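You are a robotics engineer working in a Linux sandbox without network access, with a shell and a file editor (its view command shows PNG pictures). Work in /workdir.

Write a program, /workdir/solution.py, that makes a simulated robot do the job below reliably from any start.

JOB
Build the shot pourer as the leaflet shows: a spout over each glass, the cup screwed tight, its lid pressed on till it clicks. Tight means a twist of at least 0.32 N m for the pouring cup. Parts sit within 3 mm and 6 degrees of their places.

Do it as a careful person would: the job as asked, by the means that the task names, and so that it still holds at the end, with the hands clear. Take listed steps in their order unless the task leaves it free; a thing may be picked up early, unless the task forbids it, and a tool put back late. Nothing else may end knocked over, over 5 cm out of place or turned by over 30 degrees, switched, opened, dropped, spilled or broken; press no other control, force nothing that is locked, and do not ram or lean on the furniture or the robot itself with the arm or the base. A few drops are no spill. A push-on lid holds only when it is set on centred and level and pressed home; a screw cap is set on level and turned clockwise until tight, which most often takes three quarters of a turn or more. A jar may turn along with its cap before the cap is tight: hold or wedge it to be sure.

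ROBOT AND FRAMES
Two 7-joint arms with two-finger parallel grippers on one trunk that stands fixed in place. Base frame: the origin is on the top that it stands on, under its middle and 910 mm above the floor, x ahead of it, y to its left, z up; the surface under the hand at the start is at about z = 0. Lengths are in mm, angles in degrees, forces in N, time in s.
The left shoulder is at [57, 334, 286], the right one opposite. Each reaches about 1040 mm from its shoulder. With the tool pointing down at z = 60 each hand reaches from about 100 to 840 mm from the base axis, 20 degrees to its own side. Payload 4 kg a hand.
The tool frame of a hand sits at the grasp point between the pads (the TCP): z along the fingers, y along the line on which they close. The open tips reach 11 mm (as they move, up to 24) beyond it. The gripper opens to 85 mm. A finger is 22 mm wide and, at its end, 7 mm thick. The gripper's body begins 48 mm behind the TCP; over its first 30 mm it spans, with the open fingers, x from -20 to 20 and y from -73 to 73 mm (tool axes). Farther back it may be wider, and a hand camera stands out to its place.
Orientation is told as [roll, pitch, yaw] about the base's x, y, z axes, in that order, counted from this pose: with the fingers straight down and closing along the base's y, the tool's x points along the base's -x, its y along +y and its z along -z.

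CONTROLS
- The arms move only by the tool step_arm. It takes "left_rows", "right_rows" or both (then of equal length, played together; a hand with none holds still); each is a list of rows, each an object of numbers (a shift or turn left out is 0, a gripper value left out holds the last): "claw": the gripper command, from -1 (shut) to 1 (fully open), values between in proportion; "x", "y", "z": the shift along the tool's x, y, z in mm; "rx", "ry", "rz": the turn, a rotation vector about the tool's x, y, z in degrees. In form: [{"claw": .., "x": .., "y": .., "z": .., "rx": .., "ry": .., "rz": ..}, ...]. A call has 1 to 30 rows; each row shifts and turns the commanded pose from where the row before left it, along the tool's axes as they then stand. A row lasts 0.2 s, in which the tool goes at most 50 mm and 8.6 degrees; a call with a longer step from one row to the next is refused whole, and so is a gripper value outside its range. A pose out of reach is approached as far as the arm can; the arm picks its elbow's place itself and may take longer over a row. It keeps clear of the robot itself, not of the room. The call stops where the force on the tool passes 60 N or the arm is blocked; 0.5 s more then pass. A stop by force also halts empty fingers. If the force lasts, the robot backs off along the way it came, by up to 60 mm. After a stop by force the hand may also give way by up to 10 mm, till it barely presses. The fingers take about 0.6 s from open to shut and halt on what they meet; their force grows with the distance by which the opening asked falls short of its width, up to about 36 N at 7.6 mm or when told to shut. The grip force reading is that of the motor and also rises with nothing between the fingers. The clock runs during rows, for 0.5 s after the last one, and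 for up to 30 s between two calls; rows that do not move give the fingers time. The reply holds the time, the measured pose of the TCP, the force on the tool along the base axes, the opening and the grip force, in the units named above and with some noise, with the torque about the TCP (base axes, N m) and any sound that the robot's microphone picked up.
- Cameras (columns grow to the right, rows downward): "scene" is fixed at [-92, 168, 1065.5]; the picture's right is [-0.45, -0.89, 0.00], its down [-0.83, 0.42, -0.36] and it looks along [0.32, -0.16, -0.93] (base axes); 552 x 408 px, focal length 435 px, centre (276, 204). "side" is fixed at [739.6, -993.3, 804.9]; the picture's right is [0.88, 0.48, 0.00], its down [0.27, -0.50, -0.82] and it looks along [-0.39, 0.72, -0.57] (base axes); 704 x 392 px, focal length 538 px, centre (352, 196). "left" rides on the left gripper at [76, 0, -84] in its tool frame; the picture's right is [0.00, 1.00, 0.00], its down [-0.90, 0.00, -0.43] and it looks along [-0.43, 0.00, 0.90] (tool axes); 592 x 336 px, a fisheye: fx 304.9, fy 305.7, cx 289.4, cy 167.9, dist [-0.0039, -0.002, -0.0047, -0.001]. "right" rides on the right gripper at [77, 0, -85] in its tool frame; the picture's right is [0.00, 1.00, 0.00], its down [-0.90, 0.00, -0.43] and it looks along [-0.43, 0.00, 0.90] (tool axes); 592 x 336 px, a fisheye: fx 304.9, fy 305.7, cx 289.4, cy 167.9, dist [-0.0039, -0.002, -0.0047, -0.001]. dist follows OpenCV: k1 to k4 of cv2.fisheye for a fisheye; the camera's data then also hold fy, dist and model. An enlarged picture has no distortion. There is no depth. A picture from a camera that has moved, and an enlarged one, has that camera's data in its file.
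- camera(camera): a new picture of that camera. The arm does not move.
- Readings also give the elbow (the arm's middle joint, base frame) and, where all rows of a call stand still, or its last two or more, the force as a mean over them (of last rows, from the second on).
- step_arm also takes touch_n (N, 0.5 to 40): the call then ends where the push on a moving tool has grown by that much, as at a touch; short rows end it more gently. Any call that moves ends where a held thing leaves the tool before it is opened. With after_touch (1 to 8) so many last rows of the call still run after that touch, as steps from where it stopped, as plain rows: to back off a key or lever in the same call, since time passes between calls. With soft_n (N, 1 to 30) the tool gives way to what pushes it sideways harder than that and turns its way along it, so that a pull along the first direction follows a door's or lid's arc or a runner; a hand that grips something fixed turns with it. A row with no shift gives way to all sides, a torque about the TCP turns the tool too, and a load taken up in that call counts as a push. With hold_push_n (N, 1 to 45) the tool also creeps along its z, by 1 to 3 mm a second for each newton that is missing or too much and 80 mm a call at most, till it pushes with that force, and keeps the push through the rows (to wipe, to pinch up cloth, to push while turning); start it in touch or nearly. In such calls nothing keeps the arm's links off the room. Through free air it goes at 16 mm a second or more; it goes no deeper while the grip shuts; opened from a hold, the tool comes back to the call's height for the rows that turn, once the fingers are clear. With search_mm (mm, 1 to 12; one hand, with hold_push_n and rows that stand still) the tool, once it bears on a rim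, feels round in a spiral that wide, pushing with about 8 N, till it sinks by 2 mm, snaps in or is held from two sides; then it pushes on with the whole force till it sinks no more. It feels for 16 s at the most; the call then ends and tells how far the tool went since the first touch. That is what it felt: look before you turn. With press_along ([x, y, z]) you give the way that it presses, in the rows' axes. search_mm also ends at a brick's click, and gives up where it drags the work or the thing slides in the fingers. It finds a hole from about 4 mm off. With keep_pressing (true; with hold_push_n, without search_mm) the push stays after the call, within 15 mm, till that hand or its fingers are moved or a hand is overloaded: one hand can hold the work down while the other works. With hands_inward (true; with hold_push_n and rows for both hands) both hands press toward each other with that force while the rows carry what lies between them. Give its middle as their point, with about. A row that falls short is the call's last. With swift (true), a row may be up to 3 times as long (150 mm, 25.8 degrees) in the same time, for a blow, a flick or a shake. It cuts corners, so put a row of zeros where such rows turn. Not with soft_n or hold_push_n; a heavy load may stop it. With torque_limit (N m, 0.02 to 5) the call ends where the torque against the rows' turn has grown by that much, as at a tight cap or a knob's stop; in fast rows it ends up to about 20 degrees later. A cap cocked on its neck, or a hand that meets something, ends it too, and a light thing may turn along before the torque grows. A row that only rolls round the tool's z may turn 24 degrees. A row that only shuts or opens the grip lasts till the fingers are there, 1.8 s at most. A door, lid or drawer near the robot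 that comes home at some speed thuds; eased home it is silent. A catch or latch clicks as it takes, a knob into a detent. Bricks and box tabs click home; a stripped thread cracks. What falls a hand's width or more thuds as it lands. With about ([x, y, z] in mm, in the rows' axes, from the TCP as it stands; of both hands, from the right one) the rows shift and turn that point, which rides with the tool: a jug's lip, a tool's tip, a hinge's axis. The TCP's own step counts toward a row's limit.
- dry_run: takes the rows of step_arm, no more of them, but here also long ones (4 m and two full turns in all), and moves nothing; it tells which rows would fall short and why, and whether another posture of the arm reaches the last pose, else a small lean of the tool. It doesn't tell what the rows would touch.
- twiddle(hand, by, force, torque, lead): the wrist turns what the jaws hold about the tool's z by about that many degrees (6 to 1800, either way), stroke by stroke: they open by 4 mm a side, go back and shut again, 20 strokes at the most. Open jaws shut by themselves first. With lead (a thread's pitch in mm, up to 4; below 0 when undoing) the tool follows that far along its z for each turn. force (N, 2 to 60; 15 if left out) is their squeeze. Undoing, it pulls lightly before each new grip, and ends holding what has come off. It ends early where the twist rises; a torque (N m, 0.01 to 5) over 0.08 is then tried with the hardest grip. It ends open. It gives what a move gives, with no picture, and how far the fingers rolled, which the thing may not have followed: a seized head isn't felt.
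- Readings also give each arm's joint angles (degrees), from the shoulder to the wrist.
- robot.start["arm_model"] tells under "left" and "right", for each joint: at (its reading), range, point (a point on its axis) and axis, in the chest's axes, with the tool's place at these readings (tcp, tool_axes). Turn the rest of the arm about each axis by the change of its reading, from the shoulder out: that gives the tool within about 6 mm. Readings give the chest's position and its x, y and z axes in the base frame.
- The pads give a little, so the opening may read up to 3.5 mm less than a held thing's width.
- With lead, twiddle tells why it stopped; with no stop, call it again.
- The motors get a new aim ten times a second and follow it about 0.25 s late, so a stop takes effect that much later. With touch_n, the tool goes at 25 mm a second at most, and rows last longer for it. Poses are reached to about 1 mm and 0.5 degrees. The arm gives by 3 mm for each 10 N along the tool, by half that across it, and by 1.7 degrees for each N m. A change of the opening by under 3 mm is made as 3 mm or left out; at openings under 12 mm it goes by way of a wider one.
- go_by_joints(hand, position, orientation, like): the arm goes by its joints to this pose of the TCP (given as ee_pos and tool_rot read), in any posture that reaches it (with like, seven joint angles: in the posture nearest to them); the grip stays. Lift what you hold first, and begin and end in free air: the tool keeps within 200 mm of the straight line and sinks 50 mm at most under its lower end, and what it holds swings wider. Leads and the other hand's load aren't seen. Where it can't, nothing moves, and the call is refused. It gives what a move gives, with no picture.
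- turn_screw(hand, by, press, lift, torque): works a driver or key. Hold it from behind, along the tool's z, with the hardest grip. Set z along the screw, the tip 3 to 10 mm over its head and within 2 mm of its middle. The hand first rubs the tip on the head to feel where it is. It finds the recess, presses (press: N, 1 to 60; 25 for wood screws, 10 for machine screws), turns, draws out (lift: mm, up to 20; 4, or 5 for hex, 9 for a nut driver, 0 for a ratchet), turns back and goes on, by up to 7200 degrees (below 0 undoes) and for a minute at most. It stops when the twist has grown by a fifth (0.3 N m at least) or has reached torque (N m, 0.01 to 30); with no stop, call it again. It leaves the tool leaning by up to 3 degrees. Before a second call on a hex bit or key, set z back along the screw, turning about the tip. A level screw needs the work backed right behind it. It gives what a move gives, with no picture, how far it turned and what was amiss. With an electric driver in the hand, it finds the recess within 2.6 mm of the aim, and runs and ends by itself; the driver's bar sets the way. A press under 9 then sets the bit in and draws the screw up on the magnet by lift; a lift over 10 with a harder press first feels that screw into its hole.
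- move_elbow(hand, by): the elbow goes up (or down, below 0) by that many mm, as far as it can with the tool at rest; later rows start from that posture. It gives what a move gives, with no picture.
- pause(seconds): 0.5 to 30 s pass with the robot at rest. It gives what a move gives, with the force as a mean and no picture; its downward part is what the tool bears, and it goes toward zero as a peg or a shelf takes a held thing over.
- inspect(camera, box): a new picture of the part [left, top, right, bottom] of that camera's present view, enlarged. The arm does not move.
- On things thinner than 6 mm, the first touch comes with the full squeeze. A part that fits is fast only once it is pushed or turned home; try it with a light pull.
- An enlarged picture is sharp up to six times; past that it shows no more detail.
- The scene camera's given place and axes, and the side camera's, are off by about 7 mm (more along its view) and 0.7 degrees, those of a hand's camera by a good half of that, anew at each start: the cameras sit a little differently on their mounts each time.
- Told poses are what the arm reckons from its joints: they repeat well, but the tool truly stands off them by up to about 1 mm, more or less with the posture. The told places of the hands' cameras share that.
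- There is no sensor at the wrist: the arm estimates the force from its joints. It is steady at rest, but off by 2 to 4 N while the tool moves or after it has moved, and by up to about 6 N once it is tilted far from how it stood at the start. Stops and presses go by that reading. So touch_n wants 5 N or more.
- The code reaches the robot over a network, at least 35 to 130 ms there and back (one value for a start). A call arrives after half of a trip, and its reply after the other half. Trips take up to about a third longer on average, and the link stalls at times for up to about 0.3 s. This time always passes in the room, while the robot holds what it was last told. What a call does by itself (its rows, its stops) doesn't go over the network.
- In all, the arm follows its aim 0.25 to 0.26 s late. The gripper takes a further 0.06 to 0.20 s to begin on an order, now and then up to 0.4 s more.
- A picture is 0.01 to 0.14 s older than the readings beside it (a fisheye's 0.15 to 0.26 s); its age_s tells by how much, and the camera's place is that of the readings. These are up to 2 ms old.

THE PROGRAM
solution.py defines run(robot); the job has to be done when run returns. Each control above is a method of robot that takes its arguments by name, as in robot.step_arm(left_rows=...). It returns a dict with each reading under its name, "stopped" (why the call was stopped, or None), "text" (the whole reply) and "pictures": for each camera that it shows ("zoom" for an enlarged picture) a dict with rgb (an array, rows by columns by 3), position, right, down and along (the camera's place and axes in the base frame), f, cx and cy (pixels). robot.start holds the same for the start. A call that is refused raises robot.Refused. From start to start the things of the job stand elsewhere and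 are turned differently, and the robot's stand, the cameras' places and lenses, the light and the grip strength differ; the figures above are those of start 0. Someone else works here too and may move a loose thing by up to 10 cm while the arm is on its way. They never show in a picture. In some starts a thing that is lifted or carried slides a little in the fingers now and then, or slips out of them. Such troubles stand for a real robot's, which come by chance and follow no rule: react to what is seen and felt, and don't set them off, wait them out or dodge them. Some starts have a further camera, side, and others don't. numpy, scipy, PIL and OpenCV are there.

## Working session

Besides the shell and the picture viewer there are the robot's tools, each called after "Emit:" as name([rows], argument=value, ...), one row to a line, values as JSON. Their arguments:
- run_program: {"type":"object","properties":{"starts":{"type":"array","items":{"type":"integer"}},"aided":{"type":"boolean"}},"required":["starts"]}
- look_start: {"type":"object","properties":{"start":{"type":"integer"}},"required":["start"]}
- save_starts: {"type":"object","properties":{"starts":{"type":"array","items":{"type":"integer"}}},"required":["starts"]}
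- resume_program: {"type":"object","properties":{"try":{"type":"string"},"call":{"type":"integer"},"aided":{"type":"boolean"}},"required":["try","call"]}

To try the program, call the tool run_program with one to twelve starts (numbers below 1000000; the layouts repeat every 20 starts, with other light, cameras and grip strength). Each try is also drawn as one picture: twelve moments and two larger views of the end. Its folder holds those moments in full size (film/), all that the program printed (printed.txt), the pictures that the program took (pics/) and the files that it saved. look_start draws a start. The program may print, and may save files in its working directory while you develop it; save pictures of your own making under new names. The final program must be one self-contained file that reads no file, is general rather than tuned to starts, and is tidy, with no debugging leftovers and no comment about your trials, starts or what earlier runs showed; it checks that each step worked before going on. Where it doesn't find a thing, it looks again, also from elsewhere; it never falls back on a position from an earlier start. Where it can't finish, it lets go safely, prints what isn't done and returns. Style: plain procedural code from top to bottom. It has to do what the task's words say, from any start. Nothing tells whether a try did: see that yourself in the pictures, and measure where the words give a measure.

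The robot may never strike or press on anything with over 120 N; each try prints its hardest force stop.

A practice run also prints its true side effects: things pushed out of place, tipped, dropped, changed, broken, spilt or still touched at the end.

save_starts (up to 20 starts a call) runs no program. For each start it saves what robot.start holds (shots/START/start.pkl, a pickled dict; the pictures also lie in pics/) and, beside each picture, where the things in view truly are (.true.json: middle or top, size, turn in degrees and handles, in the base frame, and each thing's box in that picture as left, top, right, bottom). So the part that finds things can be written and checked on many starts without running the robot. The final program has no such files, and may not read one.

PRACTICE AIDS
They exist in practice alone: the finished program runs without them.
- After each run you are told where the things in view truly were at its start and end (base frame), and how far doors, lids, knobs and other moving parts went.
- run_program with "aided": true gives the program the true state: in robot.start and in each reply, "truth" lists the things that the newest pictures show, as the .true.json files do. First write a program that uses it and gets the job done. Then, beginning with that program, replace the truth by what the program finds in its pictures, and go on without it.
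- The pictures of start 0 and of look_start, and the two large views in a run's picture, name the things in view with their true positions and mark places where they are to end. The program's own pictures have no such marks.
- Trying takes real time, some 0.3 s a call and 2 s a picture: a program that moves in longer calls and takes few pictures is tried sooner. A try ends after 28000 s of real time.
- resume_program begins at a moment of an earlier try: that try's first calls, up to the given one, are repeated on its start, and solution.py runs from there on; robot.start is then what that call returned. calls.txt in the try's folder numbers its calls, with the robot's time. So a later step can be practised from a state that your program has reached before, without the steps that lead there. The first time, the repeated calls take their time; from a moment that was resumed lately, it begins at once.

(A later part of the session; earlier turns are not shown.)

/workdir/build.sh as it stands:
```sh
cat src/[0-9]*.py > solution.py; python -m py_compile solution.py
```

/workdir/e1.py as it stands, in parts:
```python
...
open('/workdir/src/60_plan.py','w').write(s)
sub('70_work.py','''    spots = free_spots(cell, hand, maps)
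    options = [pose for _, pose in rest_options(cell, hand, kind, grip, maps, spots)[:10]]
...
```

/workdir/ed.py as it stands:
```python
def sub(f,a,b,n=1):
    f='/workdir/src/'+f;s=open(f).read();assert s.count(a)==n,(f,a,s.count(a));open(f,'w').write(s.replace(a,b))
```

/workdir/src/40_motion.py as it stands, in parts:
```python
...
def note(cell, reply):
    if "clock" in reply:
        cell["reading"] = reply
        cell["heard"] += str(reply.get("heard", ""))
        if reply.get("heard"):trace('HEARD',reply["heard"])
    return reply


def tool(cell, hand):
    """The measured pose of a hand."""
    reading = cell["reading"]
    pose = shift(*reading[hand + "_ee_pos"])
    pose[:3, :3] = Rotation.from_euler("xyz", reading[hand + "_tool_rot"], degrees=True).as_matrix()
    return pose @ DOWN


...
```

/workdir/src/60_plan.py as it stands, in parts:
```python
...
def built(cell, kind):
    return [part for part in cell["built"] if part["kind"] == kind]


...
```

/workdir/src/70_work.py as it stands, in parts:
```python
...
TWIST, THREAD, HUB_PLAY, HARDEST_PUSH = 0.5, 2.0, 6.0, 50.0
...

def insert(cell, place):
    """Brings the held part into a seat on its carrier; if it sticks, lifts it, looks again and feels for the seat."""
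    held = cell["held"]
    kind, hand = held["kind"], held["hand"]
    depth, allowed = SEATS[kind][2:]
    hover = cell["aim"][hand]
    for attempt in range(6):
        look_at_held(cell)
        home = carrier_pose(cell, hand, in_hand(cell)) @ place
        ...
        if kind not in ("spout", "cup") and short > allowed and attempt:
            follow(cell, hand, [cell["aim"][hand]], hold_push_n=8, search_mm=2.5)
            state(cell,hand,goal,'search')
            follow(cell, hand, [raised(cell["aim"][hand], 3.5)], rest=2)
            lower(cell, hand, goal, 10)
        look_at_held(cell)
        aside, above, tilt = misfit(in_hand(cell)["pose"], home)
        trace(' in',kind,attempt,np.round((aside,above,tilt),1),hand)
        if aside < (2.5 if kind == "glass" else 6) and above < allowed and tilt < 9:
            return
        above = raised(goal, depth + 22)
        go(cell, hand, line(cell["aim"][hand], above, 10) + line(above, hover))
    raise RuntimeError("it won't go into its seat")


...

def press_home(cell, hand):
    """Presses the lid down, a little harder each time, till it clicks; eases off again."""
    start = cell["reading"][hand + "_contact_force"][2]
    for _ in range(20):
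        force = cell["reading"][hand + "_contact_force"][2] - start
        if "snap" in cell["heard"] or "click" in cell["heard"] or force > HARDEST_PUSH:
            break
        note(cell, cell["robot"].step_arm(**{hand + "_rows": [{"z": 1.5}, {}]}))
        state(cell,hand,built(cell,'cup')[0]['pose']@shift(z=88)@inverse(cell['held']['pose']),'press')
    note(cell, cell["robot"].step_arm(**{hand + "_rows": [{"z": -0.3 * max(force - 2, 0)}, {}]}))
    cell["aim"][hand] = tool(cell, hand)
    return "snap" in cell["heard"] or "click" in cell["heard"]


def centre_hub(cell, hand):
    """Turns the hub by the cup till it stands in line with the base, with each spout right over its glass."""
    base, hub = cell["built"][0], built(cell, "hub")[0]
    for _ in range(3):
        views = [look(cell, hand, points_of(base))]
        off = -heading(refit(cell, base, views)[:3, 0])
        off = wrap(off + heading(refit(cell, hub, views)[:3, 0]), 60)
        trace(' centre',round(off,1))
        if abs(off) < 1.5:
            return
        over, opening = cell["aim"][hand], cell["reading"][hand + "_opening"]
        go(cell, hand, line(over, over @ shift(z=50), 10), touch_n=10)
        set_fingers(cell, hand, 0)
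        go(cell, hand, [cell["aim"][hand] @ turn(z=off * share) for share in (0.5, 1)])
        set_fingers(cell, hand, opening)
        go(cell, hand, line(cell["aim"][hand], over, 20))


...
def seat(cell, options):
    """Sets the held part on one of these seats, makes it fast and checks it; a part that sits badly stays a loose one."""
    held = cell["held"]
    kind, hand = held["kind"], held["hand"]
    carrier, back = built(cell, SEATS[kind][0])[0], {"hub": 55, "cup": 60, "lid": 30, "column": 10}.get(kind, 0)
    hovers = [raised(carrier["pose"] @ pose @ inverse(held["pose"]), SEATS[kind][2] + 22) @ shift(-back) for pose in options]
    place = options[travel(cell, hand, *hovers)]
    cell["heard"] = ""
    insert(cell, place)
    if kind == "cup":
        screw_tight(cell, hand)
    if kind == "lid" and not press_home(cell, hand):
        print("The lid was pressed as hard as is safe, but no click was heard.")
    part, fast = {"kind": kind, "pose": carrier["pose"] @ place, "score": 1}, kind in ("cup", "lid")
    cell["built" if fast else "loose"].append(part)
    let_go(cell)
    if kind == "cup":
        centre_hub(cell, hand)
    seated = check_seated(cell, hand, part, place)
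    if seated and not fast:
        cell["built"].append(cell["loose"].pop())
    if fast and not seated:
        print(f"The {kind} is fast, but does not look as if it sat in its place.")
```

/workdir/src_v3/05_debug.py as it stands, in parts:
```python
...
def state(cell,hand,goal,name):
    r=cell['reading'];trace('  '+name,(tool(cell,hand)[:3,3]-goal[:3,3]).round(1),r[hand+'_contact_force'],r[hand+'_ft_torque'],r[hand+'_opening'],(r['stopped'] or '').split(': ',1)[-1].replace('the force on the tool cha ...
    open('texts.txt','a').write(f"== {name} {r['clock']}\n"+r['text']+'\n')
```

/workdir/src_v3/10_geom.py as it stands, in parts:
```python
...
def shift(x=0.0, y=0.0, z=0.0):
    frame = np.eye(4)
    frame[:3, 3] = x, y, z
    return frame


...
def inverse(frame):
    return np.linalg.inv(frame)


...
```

View /workdir/runs/022_start77/film.png

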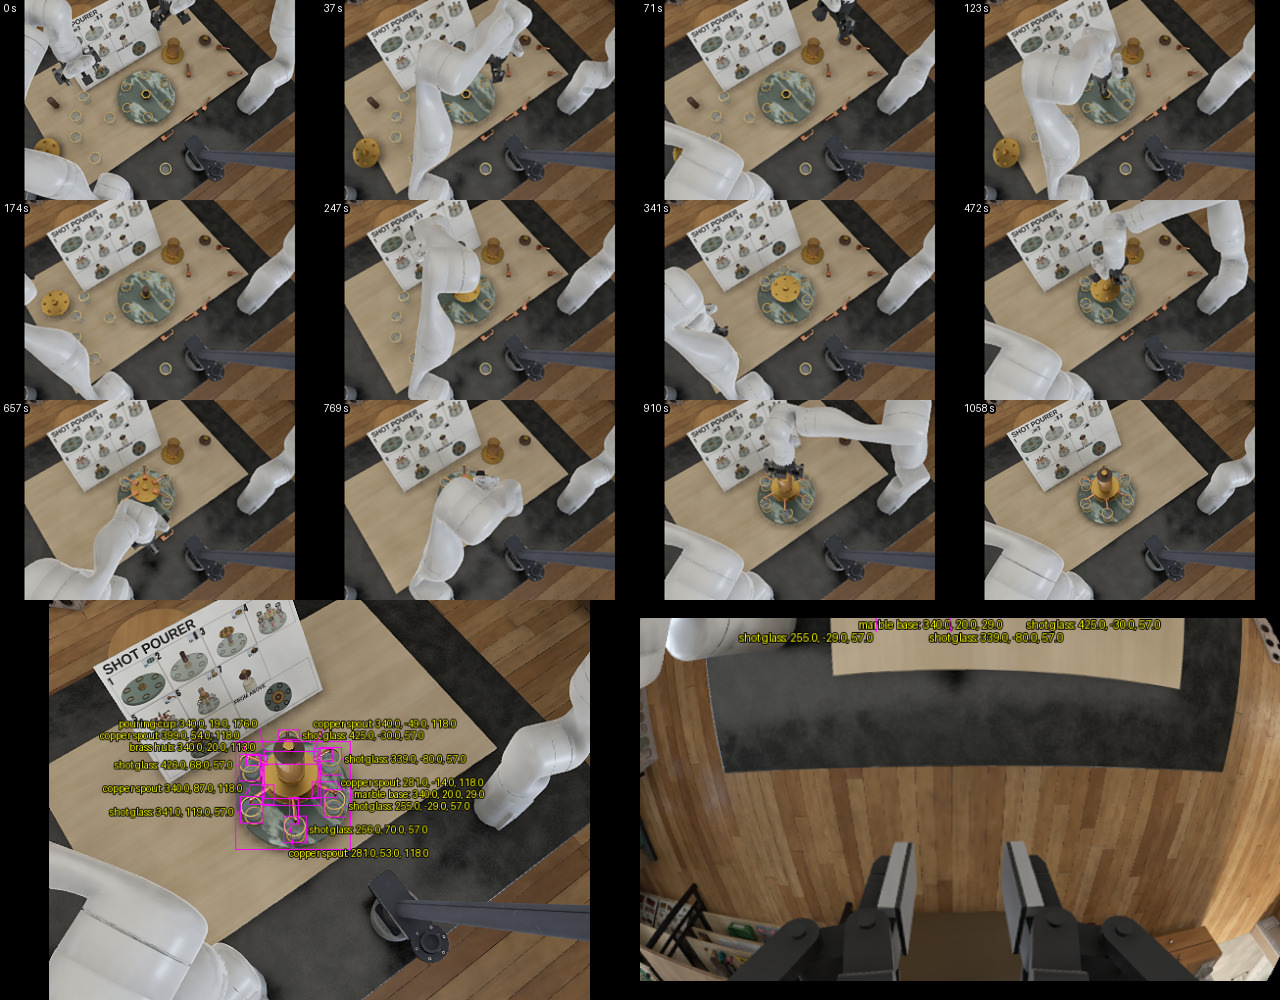

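```bash
cd /workdir && python - <<'EOF'
from ed import sub
s=open('/workdir/src/70_work.py').read()
a=s.index('def press_home');b=s.index('def centre_hub')
s=s[:a]+s[b:]
a=s.index('def insert(')
s=s[:a]+'''def clicked(cell):
    return "snap" in cell["heard"] or "click" in cell["heard"]


def press_home(cell, hand):
    """Presses the lid down, a little harder each time, till it clicks or the push is as hard as is safe; eases off again."""
    before, cell["heard"] = cell["heard"], ""
    for _ in range(25):
        force = cell["reading"][hand + "_contact_force"][2]
        if clicked(cell) or force > HARDEST_PUSH:
            break
        note(cell, cell["robot"].step_arm(**{hand + "_rows": [{"z": 1.5}, {}]}))
        state(cell,hand,built(cell,'cup')[0]['pose']@shift(z=88)@inverse(cell['held']['pose']),'press')
    note(cell, cell["robot"].step_arm(**{hand + "_rows": [{"z": -0.3 * max(force - 4, 0)}, {}]}))
    cell["aim"][hand] = tool(cell, hand)
    cell["heard"] += before


'''+s[a:]
open('/workdir/src/70_work.py','w').write(s)
sub('70_work.py','''        if aside < (2.5 if kind == "glass" else 6) and above < allowed and tilt < 9:
            return
''','''        entered = aside < (2.5 if kind == "glass" else 6) and above < allowed and tilt < 9
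        if kind == "lid" and (entered or clicked(cell)):
            press_home(cell, hand)
            entered = clicked(cell)
        if entered:
            return
''')
sub('70_work.py','''    if kind == "lid" and not press_home(cell, hand):
        print("The lid was pressed as hard as is safe, but no click was heard.")
''','')
EOF
grep -h "press" runs/022_start*/trace.txt runs/020_start*/trace.txt runs/019_start*/trace.txt| grep snap | cut -c1-120; grep -h "in lid" runs/022_start*/trace.txt runs/020_start*/trace.txt runs/019_start*/trace.txt;  grep -h -A12 "plan lid" runs/022_start74/trace.txt | tail -14 | cut -c1-150;  grep -h -A9 "in lid 0" runs/022_start74/trace.txt runs/022_start77/trace.txt | cut -c1-250
```

```text
1092 p182   press [-0.9 -0.   0.2] [-0.2, -1.7, 9.9] [-0.28, 0.2, 0.13] 21.5  {'heard': 'snap'}
1340 p235   press [0.1 2.3 1.2] [-1.3, -0.2, 11.5] [-0.06, -0.08, 0.08] 21.9  {'heard': 'snap'}
1106 p183   press [-5.6 -0.8  0.4] [-1.6, -0.9, 11.9] [-0.14, -0.54, -0.16] 22.0  {'heard': 'snap'}
1225 p206   press [ 2.  2. -0.] [-3.1, -2.7, 15.4] [0.51, -0.55, 0.07] 22.0  {'heard': 'snap'}
1047 p200   press [ 3.2 -0.8  0.5] [0.1, 0.8, 11.1] [-0.05, 0.04, -0.03] 21.6  {'heard': 'snap'}
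974 p190   press [4.9 2.7 0.2] [-1.1, 0.8, 9.0] [-0.21, 0.02, 0.1] 21.5  {'heard': 'snap'}
1038 p183   press [0.4 1.7 0.1] [-1.7, -1.2, 9.6] [-0.02, -0.03, -0.2] 21.9  {'heard': 'snap'}
921 p166   press [-0.6 -5.1 -0. ] [0.6, -1.4, 13.5] [0.06, 0.49, -0.02] 21.6  {'heard': 'snap'}
908 p156   press [0.5 1.  0.2] [-1.4, -1.9, 10.5] [0.06, -0.22, 0.09] 22.1  {'heard': 'snap'}
1172 p217   press [-2.  -0.   1.5] [0.1, -0.9, 10.4] [0.03, 0.07, 0.13] 21.6  {'heard': 'snap'}
1086 p182  in lid 0 [1.5 1.5 3.3] right
1335 p235  in lid 0 [1.4 2.2 3.3] right
1086 p180  in lid 0 [1.2 7.2 1.1] right
1101 p183  in lid 1 [0.8 1.8 2. ] right
1221 p206  in lid 0 [0.6 1.5 3.1] right
1019 p182  in lid 0 [0.8 7.9 0.4] right
1049 p185  in lid 1 [2.4 0.9 2.9] right
1043 p200  in lid 0 [0.7 1.9 0.2] right
970 p190  in lid 0 [1.1 1.1 3.2] right
1032 p183  in lid 0 [0.4 2.1 1. ] right
916 p166  in lid 0 [1.  1.3 1.8] right
902 p156  in lid 0 [1.8 2.  1.9] right
1168 p217  in lid 0 [1.  2.9 0.2] right
1060 p176  close (0.91, 0.78) (0.82, 0.8) [ 342. -477.   27.] t0 [ 342. -477.   27.] t0
1060 p176 plan lid right 44 seat [ 342. -478.   51.] lean 0 w 22
1066 p176  grip 22.0 [0.5 0.2]
1068 p177  held 0.66 [2.1 0.2 0.6] [-0.2 -2.2 -0. ] [ 344. -476.   76.] t3
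1075 p178  held 0.64 [ 0.2  0.  -0.3] [-0.1 -0.3  0.2] [334. -88. 263.] t1
1075 p179  carrier 0.59 [-0.3  0.2 -0.1] [ 0.  -0.2 -8. ] 0.1
1085 p179   line 4 [0.57 0.51 0.09]
1086 p179   lower6 [0.4 0.7 7.2] [-2.4, 0.2, -0.6] [0.12, -0.37, -0.21] 22.0 TOUCH 
1086 p180  held 0.65 [ 0.  -0.2 -0. ] [ 0.7 -1.2  0.1] [356. -68. 241.] t1
1086 p180  in lid 0 [1.2 7.2 1.1] right
1089 p181  held 0.65 [-0. -0. -0.] [ 0.1  0.1 -0.1] [333. -88. 263.] t2
1089 p182  carrier 0.58 [-0.   0.2  0.1] [-0.1 -0.2 -0. ] 0.1
1099 p182   line 4 [-0.   -0.1  -0.13]
1101 p182   lower6 [ 0.5 -0.2  1.6] [-1.4, -0.7, 2.7] [-0.06, -0.39, -0.07] 22.0 TOUCH 
1086 p180  in lid 0 [1.2 7.2 1.1] right
1089 p181  held 0.65 [-0. -0. -0.] [ 0.1  0.1 -0.1] [333. -88. 263.] t2
1089 p182  carrier 0.58 [-0.   0.2  0.1] [-0.1 -0.2 -0. ] 0.1
1099 p182   line 4 [-0.   -0.1  -0.13]
1101 p182   lower6 [ 0.5 -0.2  1.6] [-1.4, -0.7, 2.7] [-0.06, -0.39, -0.07] 22.0 TOUCH 
1101 p183  held 0.68 [ 0.1  0.1 -0.3] [-0.1 -1.7  0.2] [355. -69. 235.] t2
1101 p183  in lid 1 [0.8 1.8 2. ] right
1102 p183   press [-5.9 -1.4  1.7] [-1.4, -0.8, 3.8] [-0.1, -0.39, -0.08] 22.0  
1103 p183   press [-5.5 -1.2  1.6] [-1.7, -0.8, 7.0] [-0.13, -0.46, -0.11] 22.0  
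1104 p183   press [-6.  -1.5  1.6] [-1.4, -1.1, 9.1] [-0.09, -0.5, -0.15] 22.0  
--
1019 p182  in lid 0 [0.8 7.9 0.4] right
1023 p183  held 0.65 [-0.  -0.   0.3] [-0.1 -0.6 -0.1] [322.  -4. 263.] t1
1023 p184  carrier 0.62 [ 0.2 -0.2  0.3] [-0.1 -0.  -8.1] 0.2
1027 p184   line 0 [-0.13 -0.16 -0.4 ]
1028 p184   lower6 [-0.5 -0.7  6.2] [-0.1, 0.4, 2.1] [-0.2, -0.01, -0.12] 21.8 TOUCH 
1046 p184   search [ 1.1 -1.6  1.2] [1.0, 1.3, 8.7] [-0.29, 0.27, -0.07] 21.8  {'the right tool went since the first touch': [0.2, -1.4, -4.7]}
1049 p184 HEARD snap
1049 p184   lower10 [ 0.  -2.2  0.1] [0.0, 1.0, 1.8] [-0.15, -0.02, -0.07] 21.8 TOUCH {'heard': 'snap'}
1049 p185  held 0.69 [ 0.4 -0.1 -0.7] [ 0.  -3.   0.1] [344.  18. 234.] t3
1049 p185  in lid 1 [2.4 0.9 2.9] right
```

```bash
cd /workdir && sh build.sh && python -c "import solution"
```

```text
(no output)
```

Emit:
run_program(starts=[80,81,82,83,85,87,89,98,99,86,91,93], aided=true)

```text
start 80: the program ran to its end; ended at 989 s after 607 calls; force stops 0; side effects: none; picture: runs/023_start80/film.png
truly, at the start (base frame, mm): marble base middle [339.0, 20.0, 29.0], turned -90.0 degrees; walnut column middle [530.0, 349.0, 47.0], turned 139.0 degrees; brass hub middle [304.0, 395.0, 35.0], turned -90.0 degrees; shot glass middle [172.0, 137.0, 37.0], turned 107.0 degrees; copper spout middle [169.0, 0.0, 15.0], turned 31.0 degrees; shot glass middle [279.0, 211.0, 37.0], turned 107.0 degrees; copper spout middle [290.0, -376.0, 19.0], turned -40.0 degrees; shot glass middle [407.0, 406.0, 37.0], turned -109.0 degrees; copper spout middle [179.0, -156.0, 19.0], turned -51.0 degrees; shot glass middle [533.0, 287.0, 37.0], turned -101.0 degrees; copper spout middle [194.0, -317.0, 19.0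], turned 101.0 degrees; shot glass middle [355.0, 196.0, 37.0], turned -79.0 degrees; copper spout middle [294.0, -205.0, 19.0], turned -157.0 degrees; shot glass middle [455.0, 282.0, 37.0], turned -156.0 degrees; copper spout middle [368.0, -375.0, 19.0], turned -123.0 degrees; pouring cup middle [430.0, -196.0, 57.0], turned 82.0 degrees
truly, at the end (base frame, mm): marble base middle [340.0, 20.0, 29.0], turned -90.0 degrees; walnut column middle [340.0, 20.0, 66.0], turned 148.0 degrees; brass hub middle [340.0, 20.0, 113.0], turned -31.0 degrees; shot glass middle [255.0, 69.0, 57.0], turned 167.0 degrees; copper spout middle [280.0, -13.0, 118.0], turned -150.0 degrees; shot glass middle [340.0, 120.0, 57.0], turned 47.0 degrees; copper spout middle [399.0, -14.0, 118.0], turned -30.0 degrees; shot glass middle [425.0, -30.0, 57.0], turned -19.0 degrees; copper spout middle [399.0, 53.0, 118.0], turned 30.0 degrees; shot glass middle [255.0, -30.0, 57.0], turned 33.0 degrees; copper spout middle [341.0, 88.0, 118.0], turned 89.0 degrees; shot glass middle [339.0, -79.0, 57.0], turned -79.0 degrees; copper spout middle [281.0, 55.0, 118.0], turned 150.0 degrees; shot glass middle [425.0, 68.0, 57.0], turned -126.0 degrees; copper spout middle [339.0, -48.0, 118.0], turned -90.0 degrees; pouring cup middle [340.0, 20.0, 176.0], turned 8.0 degrees
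Trouble with the glass: none is to be seen
Trouble with the spout: the left hand did not get where it was sent (stopped in row 5 (left hand): the held thing left the tool; the commanded pose is now the measured one)
The shot pourer is built.

start 81: the program ran to its end; ended at 1062 s after 647 calls; force stops 0; side effects: none; picture: runs/023_start81/film.png
truly, at the start (base frame, mm): marble base middle [339.0, 70.0, 29.0], turned -90.0 degrees; walnut column middle [485.0, 247.0, 47.0], turned -113.0 degrees; brass hub middle [304.0, 445.0, 35.0], turned -90.0 degrees; shot glass middle [178.0, 260.0, 37.0], turned 28.0 degrees; copper spout middle [175.0, -258.0, 15.0], turned -3.0 degrees; shot glass middle [269.0, 244.0, 37.0], turned -8.0 degrees; copper spout middle [157.0, -67.0, 16.0], turned 131.0 degrees; shot glass middle [332.0, 236.0, 37.0], turned 2.0 degrees; copper spout middle [150.0, 24.0, 7.0], turned -85.0 degrees; shot glass middle [334.0, 329.0, 37.0], turned -90.0 degrees; copper spout middle [209.0, -152.0, 19.0], turned -47.0 degrees; shot glass middle [416.0, 398.0, 37.0], turned 170.0 degrees; copper spout middle [288.0, -139.0, 19.0], turned 149.0 degrees; shot glass middle [499.0, 333.0, 37.0], turned -147.0 degrees; copper spout middle [295.0, -329.0, 19.0], turned -116.0 degrees; pouring cup middle [519.0, -223.0, 57.0], turned -84.0 degrees
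truly, at the end (base frame, mm): marble base middle [340.0, 70.0, 29.0], turned -90.0 degrees; walnut column middle [340.0, 70.0, 66.0], turned -92.0 degrees; brass hub middle [340.0, 70.0, 113.0], turned -90.0 degrees; shot glass middle [341.0, 167.0, 57.0], turned 28.0 degrees; copper spout middle [399.0, 36.0, 118.0], turned -30.0 degrees; shot glass middle [255.0, 118.0, 57.0], turned 52.0 degrees; copper spout middle [341.0, 138.0, 118.0], turned 90.0 degrees; shot glass middle [254.0, 20.0, 57.0], turned -163.0 degrees; copper spout middle [281.0, 104.0, 118.0], turned 150.0 degrees; shot glass middle [339.0, -29.0, 57.0], turned 150.0 degrees; copper spout middle [399.0, 104.0, 118.0], turned 30.0 degrees; shot glass middle [425.0, 118.0, 57.0], turned -130.0 degrees; copper spout middle [339.0, 2.0, 118.0], turned -90.0 degrees; shot glass middle [423.0, 20.0, 57.0], turned -57.0 degrees; copper spout middle [281.0, 36.0, 118.0], turned -150.0 degrees; pouring cup middle [340.0, 70.0, 176.0], turned -114.0 degrees
The shot pourer is built.

start 82: the program ran to its end; ended at 970 s after 573 calls; force stops 0; side effects: none; picture: runs/023_start82/film.png
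truly, at the start (base frame, mm): marble base middle [339.0, 20.0, 29.0], turned -90.0 degrees; walnut column middle [512.0, 305.0, 47.0], turned 77.0 degrees; brass hub middle [298.0, 413.0, 35.0], turned 83.0 degrees; shot glass middle [198.0, 235.0, 37.0], turned 32.0 degrees; copper spout middle [136.0, 58.0, 15.0], turned 163.0 degrees; shot glass middle [99.0, 155.0, 28.0], turned -39.0 degrees; copper spout middle [161.0, -184.0, 15.0], turned 63.0 degrees; shot glass middle [315.0, 212.0, 37.0], turned -14.0 degrees; copper spout middle [276.0, -281.0, 19.0], turned 122.0 degrees; shot glass middle [453.0, 346.0, 37.0], turned 167.0 degrees; copper spout middle [204.0, -282.0, 19.0], turned 56.0 degrees; shot glass middle [374.0, 301.0, 37.0], turned -1.0 degrees; copper spout middle [510.0, -294.0, 19.0], turned -3.0 degrees; shot glass middle [493.0, 412.0, 37.0], turned -81.0 degrees; copper spout middle [342.0, -261.0, 19.0], turned 85.0 degrees; pouring cup middle [449.0, -205.0, 57.0], turned -90.0 degrees
truly, at the end (base frame, mm): marble base middle [340.0, 20.0, 29.0], turned -90.0 degrees; walnut column middle [339.0, 20.0, 66.0], turned 88.0 degrees; brass hub middle [339.0, 20.0, 113.0], turned 30.0 degrees; shot glass middle [339.0, 119.0, 57.0], turned -27.0 degrees; copper spout middle [338.0, -48.0, 118.0], turned -90.0 degrees; shot glass middle [254.0, 69.0, 57.0], turned 21.0 degrees; copper spout middle [399.0, 54.0, 118.0], turned 31.0 degrees; shot glass middle [425.0, 70.0, 57.0], turned 121.0 degrees; copper spout middle [340.0, 88.0, 118.0], turned 90.0 degrees; shot glass middle [341.0, -79.0, 57.0], turned -163.0 degrees; copper spout middle [280.0, -13.0, 118.0], turned -150.0 degrees; shot glass middle [426.0, -29.0, 57.0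], turned -60.0 degrees; copper spout middle [280.0, 54.0, 118.0], turned 151.0 degrees; shot glass middle [255.0, -29.0, 57.0], turned -156.0 degrees; copper spout middle [398.0, -14.0, 118.0], turned -29.0 degrees; pouring cup middle [339.0, 20.0, 176.0], turned 134.0 degrees
The shot pourer is built.

start 83: the program ran to its end; ended at 1180 s after 721 calls; force stops 0; side effects: none; picture: runs/023_start83/film.png
truly, at the start (base frame, mm): marble base middle [340.0, -30.0, 29.0], turned -90.0 degrees; walnut column middle [400.0, 387.0, 47.0], turned 75.0 degrees; brass hub middle [304.0, 345.0, 35.0], turned -90.0 degrees; shot glass middle [171.0, -51.0, 37.0], turned -116.0 degrees; copper spout middle [107.0, -169.0, 10.0], turned -107.0 degrees; shot glass middle [97.0, 191.0, 19.0], turned 104.0 degrees; copper spout middle [241.0, -227.0, 19.0], turned 1.0 degrees; shot glass middle [422.0, 222.0, 37.0], turned 139.0 degrees; copper spout middle [172.0, -335.0, 13.0], turned -20.0 degrees; shot glass middle [405.0, 311.0, 37.0], turned -86.0 degrees; copper spout middle [280.0, -443.0, 19.0], turned -85.0 degrees; shot glass middle [438.0, 150.0, 37.0], turned -90.0 degrees; copper spout middle [403.0, -453.0, 19.0], turned -41.0 degrees; shot glass middle [526.0, 290.0, 37.0], turned -140.0 degrees; copper spout middle [526.0, -385.0, 19.0], turned -51.0 degrees; pouring cup middle [450.0, -255.0, 57.0], turned -90.0 degrees
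truly, at the end (base frame, mm): marble base middle [340.0, -30.0, 29.0], turned -90.0 degrees; walnut column middle [340.0, -30.0, 66.0], turned -32.0 degrees; brass hub middle [340.0, -30.0, 113.0], turned -30.0 degrees; shot glass middle [425.0, -80.0, 57.0], turned 19.0 degrees; copper spout middle [399.0, 4.0, 118.0], turned 31.0 degrees; shot glass middle [341.0, 69.0, 57.0], turned -126.0 degrees; copper spout middle [280.0, -63.0, 118.0], turned -150.0 degrees; shot glass middle [255.0, -80.0, 57.0], turned 124.0 degrees; copper spout middle [339.0, -98.0, 118.0], turned -90.0 degrees; shot glass middle [339.0, -129.0, 57.0], turned -146.0 degrees; copper spout middle [340.0, 38.0, 118.0], turned 90.0 degrees; shot glass middle [426.0, 18.0, 57.0], turned 0.0 degrees; copper spout middle [281.0, 4.0, 118.0], turned 151.0 degrees; shot glass middle [255.0, 18.0, 57.0], turned -12.0 degrees; copper spout middle [398.0, -64.0, 118.0], turned -30.0 degrees; pouring cup middle [340.0, -30.0, 176.0], turned -60.0 degrees
Trouble with the glass: the left hand has no way to its work
Trouble with the glass: it looks different each time
The shot pourer is built.

start 85: the program ran to its end; ended at 942 s after 580 calls; force stops 0; side effects: none; picture: runs/023_start85/film.png
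truly, at the start (base frame, mm): marble base middle [339.0, 20.0, 29.0], turned -90.0 degrees; walnut column middle [440.0, 457.0, 47.0], turned -70.0 degrees; brass hub middle [304.0, 395.0, 35.0], turned -90.0 degrees; shot glass middle [179.0, 284.0, 37.0], turned -67.0 degrees; copper spout middle [177.0, -207.0, 19.0], turned 76.0 degrees; shot glass middle [96.0, 22.0, 28.0], turned -174.0 degrees; copper spout middle [260.0, -166.0, 19.0], turned -176.0 degrees; shot glass middle [370.0, 216.0, 37.0], turned -78.0 degrees; copper spout middle [155.0, -344.0, 16.0], turned -142.0 degrees; shot glass middle [452.0, 210.0, 37.0], turned 159.0 degrees; copper spout middle [177.0, -26.0, 19.0], turned 65.0 degrees; shot glass middle [499.0, 327.0, 37.0], turned -53.0 degrees; copper spout middle [312.0, -247.0, 19.0], turned 162.0 degrees; shot glass middle [397.0, 294.0, 37.0], turned 77.0 degrees; copper spout middle [456.0, -163.0, 19.0], turned 35.0 degrees; pouring cup middle [535.0, -313.0, 57.0], turned -95.0 degrees
truly, at the end (base frame, mm): marble base middle [340.0, 20.0, 29.0], turned -90.0 degrees; walnut column middle [340.0, 20.0, 66.0], turned -32.0 degrees; brass hub middle [340.0, 20.0, 113.0], turned -151.0 degrees; shot glass middle [255.0, 70.0, 57.0], turned 53.0 degrees; copper spout middle [399.0, 54.0, 118.0], turned 30.0 degrees; shot glass middle [340.0, 119.0, 57.0], turned -99.0 degrees; copper spout middle [339.0, -48.0, 118.0], turned -90.0 degrees; shot glass middle [425.0, -30.0, 57.0], turned -138.0 degrees; copper spout middle [281.0, 55.0, 118.0], turned 150.0 degrees; shot glass middle [426.0, 69.0, 57.0], turned -37.0 degrees; copper spout middle [341.0, 88.0, 118.0], turned 90.0 degrees; shot glass middle [255.0, -30.0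, 57.0], turned -173.0 degrees; copper spout middle [280.0, -13.0, 118.0], turned -150.0 degrees; shot glass middle [340.0, -79.0, 57.0], turned 122.0 degrees; copper spout middle [399.0, -14.0, 118.0], turned -29.0 degrees; pouring cup middle [340.0, 21.0, 176.0], turned 130.0 degrees
Trouble with the spout: the right hand did not get where it was sent (stopped in row 6 (right hand): the held thing left the tool; the commanded pose is now the measured one)
The shot pourer is built.

start 87: the program ran to its end; ended at 1399 s after 778 calls; force stops 0; side effects: none; picture: runs/023_start87/film.png
truly, at the start (base frame, mm): marble base middle [331.0, -42.0, 29.0], turned 87.0 degrees; walnut column middle [346.0, 140.0, 47.0], turned 87.0 degrees; brass hub middle [341.0, 351.0, 35.0], turned 2.0 degrees; shot glass middle [230.0, 268.0, 37.0], turned 136.0 degrees; copper spout middle [145.0, -30.0, 7.0], turned 70.0 degrees; shot glass middle [97.0, 200.0, 19.0], turned -89.0 degrees; copper spout middle [200.0, -389.0, 19.0], turned 101.0 degrees; shot glass middle [427.0, 150.0, 37.0], turned -112.0 degrees; copper spout middle [258.0, -422.0, 19.0], turned 64.0 degrees; shot glass middle [335.0, 229.0, 37.0], turned -90.0 degrees; copper spout middle [145.0, -281.0, 7.0], turned 99.0 degrees; shot glass middle [520.0, 289.0, 37.0], turned 176.0 degrees; copper spout middle [347.0, -232.0, 19.0], turned -176.0 degrees; shot glass middle [467.0, 386.0, 37.0], turned 67.0 degrees; copper spout middle [332.0, -460.0, 16.0], turned -99.0 degrees; pouring cup middle [449.0, -255.0, 57.0], turned -90.0 degrees
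truly, at the end (base frame, mm): marble base middle [331.0, -42.0, 29.0], turned 87.0 degrees; walnut column middle [331.0, -42.0, 66.0], turned -35.0 degrees; brass hub middle [331.0, -42.0, 113.0], turned 147.0 degrees; shot glass middle [337.0, 57.0, 57.0], turned 135.0 degrees; copper spout middle [270.0, -72.0, 118.0], turned -153.0 degrees; shot glass middle [327.0, -141.0, 57.0], turned 12.0 degrees; copper spout middle [393.0, -11.0, 118.0], turned 27.0 degrees; shot glass middle [249.0, 12.0, 57.0], turned 19.0 degrees; copper spout middle [274.0, -4.0, 118.0], turned 148.0 degrees; shot glass middle [419.0, 2.0, 57.0], turned -93.0 degrees; copper spout middle [388.0, -79.0, 118.0], turned -32.0 degrees; shot glass middle [413.0, -96.0, 57.0], turned -84.0 degrees; copper spout middle [327.0, -110.0, 118.0], turned -93.0 degrees; shot glass middle [243.0, -88.0, 57.0], turned 173.0 degrees; copper spout middle [336.0, 26.0, 118.0], turned 87.0 degrees; pouring cup middle [331.0, -41.0, 176.0], turned 130.0 degrees
Trouble with the spout: the left hand did not get where it was sent (stopped in row 7 (left hand): the held thing left the tool; the commanded pose is now the measured one)
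Trouble with the spout: the left hand did not get where it was sent (stopped in row 23 (left hand): the arm was blocked (upper arm on something outside); the commanded pose is now the measured one)
Trouble with the spout: the left hand did not get where it was sent (stopped in row 8 (left hand): the held thing left the tool; the commanded pose is now the measured one)
The shot pourer is built.

start 89: the program ran to its end; ended at 885 s after 555 calls; force stops 0; side effects: none; picture: runs/023_start89/film.png
truly, at the start (base frame, mm): marble base middle [339.0, 70.0, 29.0], turned -90.0 degrees; walnut column middle [460.0, 340.0, 47.0], turned -104.0 degrees; brass hub middle [304.0, 445.0, 35.0], turned -90.0 degrees; shot glass middle [168.0, 206.0, 37.0], turned -17.0 degrees; copper spout middle [221.0, -138.0, 19.0], turned 19.0 degrees; shot glass middle [201.0, 413.0, 37.0], turned -179.0 degrees; copper spout middle [231.0, -328.0, 19.0], turned -179.0 degrees; shot glass middle [356.0, 246.0, 37.0], turned 100.0 degrees; copper spout middle [237.0, -246.0, 19.0], turned 159.0 degrees; shot glass middle [334.0, 329.0, 37.0], turned -90.0 degrees; copper spout middle [152.0, -195.0, 15.0], turned -10.0 degrees; shot glass middle [507.0, 470.0, 37.0], turned 165.0 degrees; copper spout middle [377.0, -209.0, 19.0], turned 139.0 degrees; shot glass middle [531.0, 331.0, 37.0], turned -43.0 degrees; copper spout middle [397.0, -126.0, 19.0], turned -114.0 degrees; pouring cup middle [502.0, -237.0, 57.0], turned 2.0 degrees
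truly, at the end (base frame, mm): marble base middle [339.0, 70.0, 29.0], turned -90.0 degrees; walnut column middle [339.0, 70.0, 66.0], turned -92.0 degrees; brass hub middle [339.0, 70.0, 113.0], turned -91.0 degrees; shot glass middle [255.0, 120.0, 57.0], turned 45.0 degrees; copper spout middle [341.0, 138.0, 118.0], turned 89.0 degrees; shot glass middle [339.0, 168.0, 57.0], turned -105.0 degrees; copper spout middle [281.0, 105.0, 118.0], turned 149.0 degrees; shot glass middle [254.0, 21.0, 57.0], turned -50.0 degrees; copper spout middle [280.0, 37.0, 118.0], turned -151.0 degrees; shot glass middle [424.0, 22.0, 57.0], turned -1.0 degrees; copper spout middle [398.0, 103.0, 118.0], turned 29.0 degrees; shot glass middle [339.0, -28.0, 57.0], turned 44.0 degrees; copper spout middle [397.0, 36.0, 118.0], turned -31.0 degrees; shot glass middle [423.0, 119.0, 57.0], turned 5.0 degrees; copper spout middle [338.0, 2.0, 118.0], turned -91.0 degrees; pouring cup middle [339.0, 70.0, 176.0], turned -27.0 degrees
The shot pourer is built.

start 98: the program ran to its end; ended at 1145 s after 723 calls; force stops 0; side effects: none; picture: runs/023_start98/film.png
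truly, at the start (base frame, mm): marble base middle [339.0, 70.0, 29.0], turned -90.0 degrees; walnut column middle [539.0, 313.0, 47.0], turned -161.0 degrees; brass hub middle [324.0, 445.0, 35.0], turned -179.0 degrees; shot glass middle [230.0, 238.0, 37.0], turned 158.0 degrees; copper spout middle [205.0, -324.0, 19.0], turned -128.0 degrees; shot glass middle [106.0, 182.0, 28.0], turned -18.0 degrees; copper spout middle [262.0, -213.0, 19.0], turned -81.0 degrees; shot glass middle [491.0, 418.0, 37.0], turned 95.0 degrees; copper spout middle [145.0, 108.0, 16.0], turned 163.0 degrees; shot glass middle [332.0, 290.0, 37.0], turned 174.0 degrees; copper spout middle [151.0, -241.0, 16.0], turned 156.0 degrees; shot glass middle [437.0, 251.0, 37.0], turned 166.0 degrees; copper spout middle [332.0, -215.0, 19.0], turned -59.0 degrees; shot glass middle [439.0, 350.0, 37.0], turned -128.0 degrees; copper spout middle [467.0, -301.0, 19.0], turned -98.0 degrees; pouring cup middle [450.0, -155.0, 57.0], turned -90.0 degrees
truly, at the end (base frame, mm): marble base middle [340.0, 70.0, 29.0], turned -90.0 degrees; walnut column middle [340.0, 70.0, 66.0], turned -32.0 degrees; brass hub middle [340.0, 70.0, 113.0], turned 90.0 degrees; shot glass middle [341.0, 169.0, 57.0], turned 93.0 degrees; copper spout middle [399.0, 104.0, 118.0], turned 30.0 degrees; shot glass middle [255.0, 121.0, 57.0], turned 73.0 degrees; copper spout middle [281.0, 36.0, 118.0], turned -150.0 degrees; shot glass middle [340.0, -28.0, 57.0], turned 36.0 degrees; copper spout middle [340.0, 138.0, 118.0], turned 91.0 degrees; shot glass middle [426.0, 21.0, 57.0], turned -81.0 degrees; copper spout middle [281.0, 104.0, 118.0], turned 151.0 degrees; shot glass middle [426.0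, 119.0, 57.0], turned -89.0 degrees; copper spout middle [340.0, 2.0, 118.0], turned -89.0 degrees; shot glass middle [255.0, 21.0, 57.0], turned 52.0 degrees; copper spout middle [399.0, 36.0, 118.0], turned -30.0 degrees; pouring cup middle [340.0, 70.0, 176.0], turned 134.0 degrees
The shot pourer is built.

start 99: the program ran to its end; ended at 815 s after 616 calls; force stops 0; side effects: none; picture: runs/023_start99/film.png
truly, at the start (base frame, mm): marble base middle [339.0, 70.0, 29.0], turned -90.0 degrees; walnut column middle [486.0, 231.0, 47.0], turned 65.0 degrees; brass hub middle [324.0, 504.0, 35.0], turned 41.0 degrees; shot glass middle [170.0, 44.0, 37.0], turned 158.0 degrees; copper spout middle [142.0, -233.0, 15.0], turned -172.0 degrees; shot glass middle [47.0, 163.0, 28.0], turned -41.0 degrees; copper spout middle [152.0, -86.0, 15.0], turned -118.0 degrees; shot glass middle [513.0, 381.0, 37.0], turned -143.0 degrees; copper spout middle [236.0, -114.0, 19.0], turned -122.0 degrees; shot glass middle [320.0, 371.0, 37.0], turned 17.0 degrees; copper spout middle [269.0, -317.0, 19.0], turned 102.0 degrees; shot glass middle [318.0, 237.0, 37.0], turned -85.0 degrees; copper spout middle [314.0, -207.0, 19.0], turned 144.0 degrees; shot glass middle [483.0, 314.0, 37.0], turned 92.0 degrees; copper spout middle [380.0, -376.0, 16.0], turned -106.0 degrees; pouring cup middle [449.0, -155.0, 57.0], turned -90.0 degrees
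truly, at the end (base frame, mm): marble base middle [340.0, 70.0, 29.0], turned -90.0 degrees; walnut column middle [339.0, 70.0, 67.0], turned 90.0 degrees; brass hub middle [428.0, 198.0, 36.0], turned 11.0 degrees; shot glass middle [425.0, 19.0, 57.0], turned -83.0 degrees; copper spout middle [142.0, -233.0, 15.0], turned -172.0 degrees; shot glass middle [254.0, 120.0, 57.0], turned 19.0 degrees; copper spout middle [383.0, 250.0, 36.0], turned 132.0 degrees; shot glass middle [254.0, 21.0, 57.0], turned 36.0 degrees; copper spout middle [474.0, 147.0, 43.0], turned -49.0 degrees; shot glass middle [339.0, 167.0, 57.0], turned -163.0 degrees; copper spout middle [269.0, -317.0, 19.0], turned 102.0 degrees; shot glass middle [339.0, -29.0, 57.0], turned -145.0 degrees; copper spout middle [495.0, 212.0, 36.0], turned 11.0 degrees; shot glass middle [425.0, 119.0, 57.0], turned -125.0 degrees; copper spout middle [406.0, 134.0, 48.0], turned -110.0 degrees; pouring cup middle [450.0, -155.0, 57.0], turned -90.0 degrees
Trouble with the glass: the fingers met something on their way
Trouble with the spout: the hub isn't where it was
Trouble with the spout: the left hand did not get where it was sent (stopped in row 6 (left hand): the held thing left the tool; the commanded pose is now the measured one)
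Trouble with the spout: the hub isn't where it was
Trouble with the spout: the hub isn't where it was
Trouble with the spout: the hub isn't where it was
Trouble with the spout: the hub isn't where it was
Trouble with the spout: the hub isn't where it was
Trouble with the spout: the hub isn't where it was
Trouble with the spout: the hub isn't where it was
Trouble with the spout: the hub isn't where it was
Trouble with the spout: the hub isn't where it was
Not done: 3 x spout, 1 x cup, 1 x lid

start 86: the program ran to its end; ended at 1021 s after 606 calls; force stops 0; side effects: none; picture: runs/023_start86/film.png
truly, at the start (base frame, mm): marble base middle [339.0, 20.0, 29.0], turned -90.0 degrees; walnut column middle [311.0, 262.0, 47.0], turned -88.0 degrees; brass hub middle [334.0, 489.0, 30.0], turned -105.0 degrees; shot glass middle [76.0, 79.0, 28.0], turned 127.0 degrees; copper spout middle [173.0, -216.0, 19.0], turned 63.0 degrees; shot glass middle [257.0, 320.0, 37.0], turned -86.0 degrees; copper spout middle [147.0, -301.0, 15.0], turned -125.0 degrees; shot glass middle [342.0, 208.0, 37.0], turned -5.0 degrees; copper spout middle [253.0, -354.0, 19.0], turned 27.0 degrees; shot glass middle [454.0, 223.0, 37.0], turned -106.0 degrees; copper spout middle [162.0, -103.0, 15.0], turned 61.0 degrees; shot glass middle [466.0, 294.0, 37.0], turned 141.0 degrees; copper spout middle [335.0, -189.0, 19.0], turned 119.0 degrees; shot glass middle [453.0, 423.0, 37.0], turned 148.0 degrees; copper spout middle [556.0, -253.0, 19.0], turned -48.0 degrees; pouring cup middle [430.0, -201.0, 57.0], turned -177.0 degrees
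truly, at the end (base frame, mm): marble base middle [339.0, 20.0, 29.0], turned -90.0 degrees; walnut column middle [340.0, 20.0, 66.0], turned -92.0 degrees; brass hub middle [340.0, 20.0, 113.0], turned -91.0 degrees; shot glass middle [255.0, 69.0, 57.0], turned -173.0 degrees; copper spout middle [398.0, -14.0, 118.0], turned -30.0 degrees; shot glass middle [339.0, 117.0, 57.0], turned -144.0 degrees; copper spout middle [339.0, -48.0, 118.0], turned -90.0 degrees; shot glass middle [423.0, -29.0, 57.0], turned -65.0 degrees; copper spout middle [399.0, 53.0, 118.0], turned 29.0 degrees; shot glass middle [424.0, 68.0, 57.0], turned -1.0 degrees; copper spout middle [341.0, 88.0, 118.0], turned 90.0 degrees; shot glass middle [254.0, -28.0, 57.0], turned 22.0 degrees; copper spout middle [280.0, -13.0, 118.0], turned -151.0 degrees; shot glass middle [338.0, -78.0, 57.0], turned 163.0 degrees; copper spout middle [281.0, 55.0, 118.0], turned 150.0 degrees; pouring cup middle [340.0, 20.0, 176.0], turned 155.0 degrees
The shot pourer is built.

start 91: the program ran to its end; ended at 1342 s after 774 calls; force stops 0; side effects: none; picture: runs/023_start91/film.png
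truly, at the start (base frame, mm): marble base middle [340.0, -30.0, 29.0], turned -90.0 degrees; walnut column middle [497.0, 237.0, 47.0], turned -77.0 degrees; brass hub middle [304.0, 345.0, 35.0], turned -90.0 degrees; shot glass middle [254.0, 198.0, 37.0], turned 176.0 degrees; copper spout middle [162.0, -276.0, 16.0], turned 180.0 degrees; shot glass middle [101.0, 139.0, 19.0], turned 148.0 degrees; copper spout middle [177.0, -386.0, 19.0], turned -48.0 degrees; shot glass middle [352.0, 156.0, 37.0], turned -18.0 degrees; copper spout middle [288.0, -320.0, 19.0], turned 89.0 degrees; shot glass middle [473.0, 160.0, 37.0], turned 164.0 degrees; copper spout middle [158.0, -30.0, 16.0], turned 142.0 degrees; shot glass middle [433.0, 297.0, 37.0], turned 151.0 degrees; copper spout middle [484.0, -356.0, 19.0], turned 180.0 degrees; shot glass middle [414.0, 372.0, 37.0], turned 43.0 degrees; copper spout middle [375.0, -371.0, 19.0], turned 119.0 degrees; pouring cup middle [450.0, -255.0, 57.0], turned -90.0 degrees
truly, at the end (base frame, mm): marble base middle [340.0, -30.0, 29.0], turned -90.0 degrees; walnut column middle [340.0, -30.0, 66.0], turned -91.0 degrees; brass hub middle [340.0, -29.0, 113.0], turned -150.0 degrees; shot glass middle [339.0, 70.0, 57.0], turned 176.0 degrees; copper spout middle [340.0, 39.0, 118.0], turned 90.0 degrees; shot glass middle [340.0, -126.0, 57.0], turned -156.0 degrees; copper spout middle [281.0, -63.0, 118.0], turned -150.0 degrees; shot glass middle [425.0, 21.0, 57.0], turned 103.0 degrees; copper spout middle [399.0, -63.0, 118.0], turned -30.0 degrees; shot glass middle [254.0, 20.0, 57.0], turned -62.0 degrees; copper spout middle [281.0, 5.0, 118.0], turned 150.0 degrees; shot glass middle [255.0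, -80.0, 57.0], turned -89.0 degrees; copper spout middle [339.0, -97.0, 118.0], turned -90.0 degrees; shot glass middle [426.0, -78.0, 57.0], turned 133.0 degrees; copper spout middle [399.0, 4.0, 118.0], turned 30.0 degrees; pouring cup middle [340.0, -29.0, 176.0], turned 132.0 degrees
Trouble with the glass: the left hand has no way to its work
Trouble with the glass: the right hand has no way to its work
Trouble with the glass: the left hand has no way to its work
The shot pourer is built.

start 93: the program ran to its end; ended at 1071 s after 624 calls; force stops 0; side effects: none; picture: runs/023_start93/film.png
truly, at the start (base frame, mm): marble base middle [339.0, 70.0, 29.0], turned -90.0 degrees; walnut column middle [456.0, 438.0, 47.0], turned 171.0 degrees; brass hub middle [371.0, 541.0, 30.0], turned -89.0 degrees; shot glass middle [208.0, 401.0, 37.0], turned -93.0 degrees; copper spout middle [145.0, 61.0, 16.0], turned 163.0 degrees; shot glass middle [257.0, 288.0, 37.0], turned 82.0 degrees; copper spout middle [162.0, -282.0, 16.0], turned 171.0 degrees; shot glass middle [425.0, 240.0, 37.0], turned -105.0 degrees; copper spout middle [182.0, -114.0, 19.0], turned 97.0 degrees; shot glass middle [308.0, 400.0, 37.0], turned -46.0 degrees; copper spout middle [285.0, -272.0, 19.0], turned -119.0 degrees; shot glass middle [382.0, 395.0, 37.0], turned -171.0 degrees; copper spout middle [444.0, -259.0, 19.0], turned -10.0 degrees; shot glass middle [528.0, 382.0, 37.0], turned -46.0 degrees; copper spout middle [491.0, -360.0, 16.0], turned -107.0 degrees; pouring cup middle [450.0, -155.0, 57.0], turned -90.0 degrees
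truly, at the end (base frame, mm): marble base middle [340.0, 70.0, 29.0], turned -90.0 degrees; walnut column middle [340.0, 70.0, 66.0], turned -151.0 degrees; brass hub middle [340.0, 70.0, 113.0], turned -90.0 degrees; shot glass middle [339.0, 168.0, 57.0], turned -18.0 degrees; copper spout middle [281.0, 36.0, 118.0], turned -150.0 degrees; shot glass middle [255.0, 119.0, 57.0], turned 142.0 degrees; copper spout middle [399.0, 104.0, 118.0], turned 30.0 degrees; shot glass middle [424.0, 119.0, 57.0], turned 14.0 degrees; copper spout middle [341.0, 138.0, 118.0], turned 90.0 degrees; shot glass middle [339.0, -27.0, 57.0], turned -31.0 degrees; copper spout middle [399.0, 37.0, 118.0], turned -27.0 degrees; shot glass middle [424.0, 21.0, 57.0], turned 128.0 degrees; copper spout middle [281.0, 105.0, 118.0], turned 150.0 degrees; shot glass middle [255.0, 21.0, 57.0], turned -167.0 degrees; copper spout middle [339.0, 2.0, 118.0], turned -90.0 degrees; pouring cup middle [340.0, 70.0, 176.0], turned -103.0 degrees
The shot pourer is built.
```

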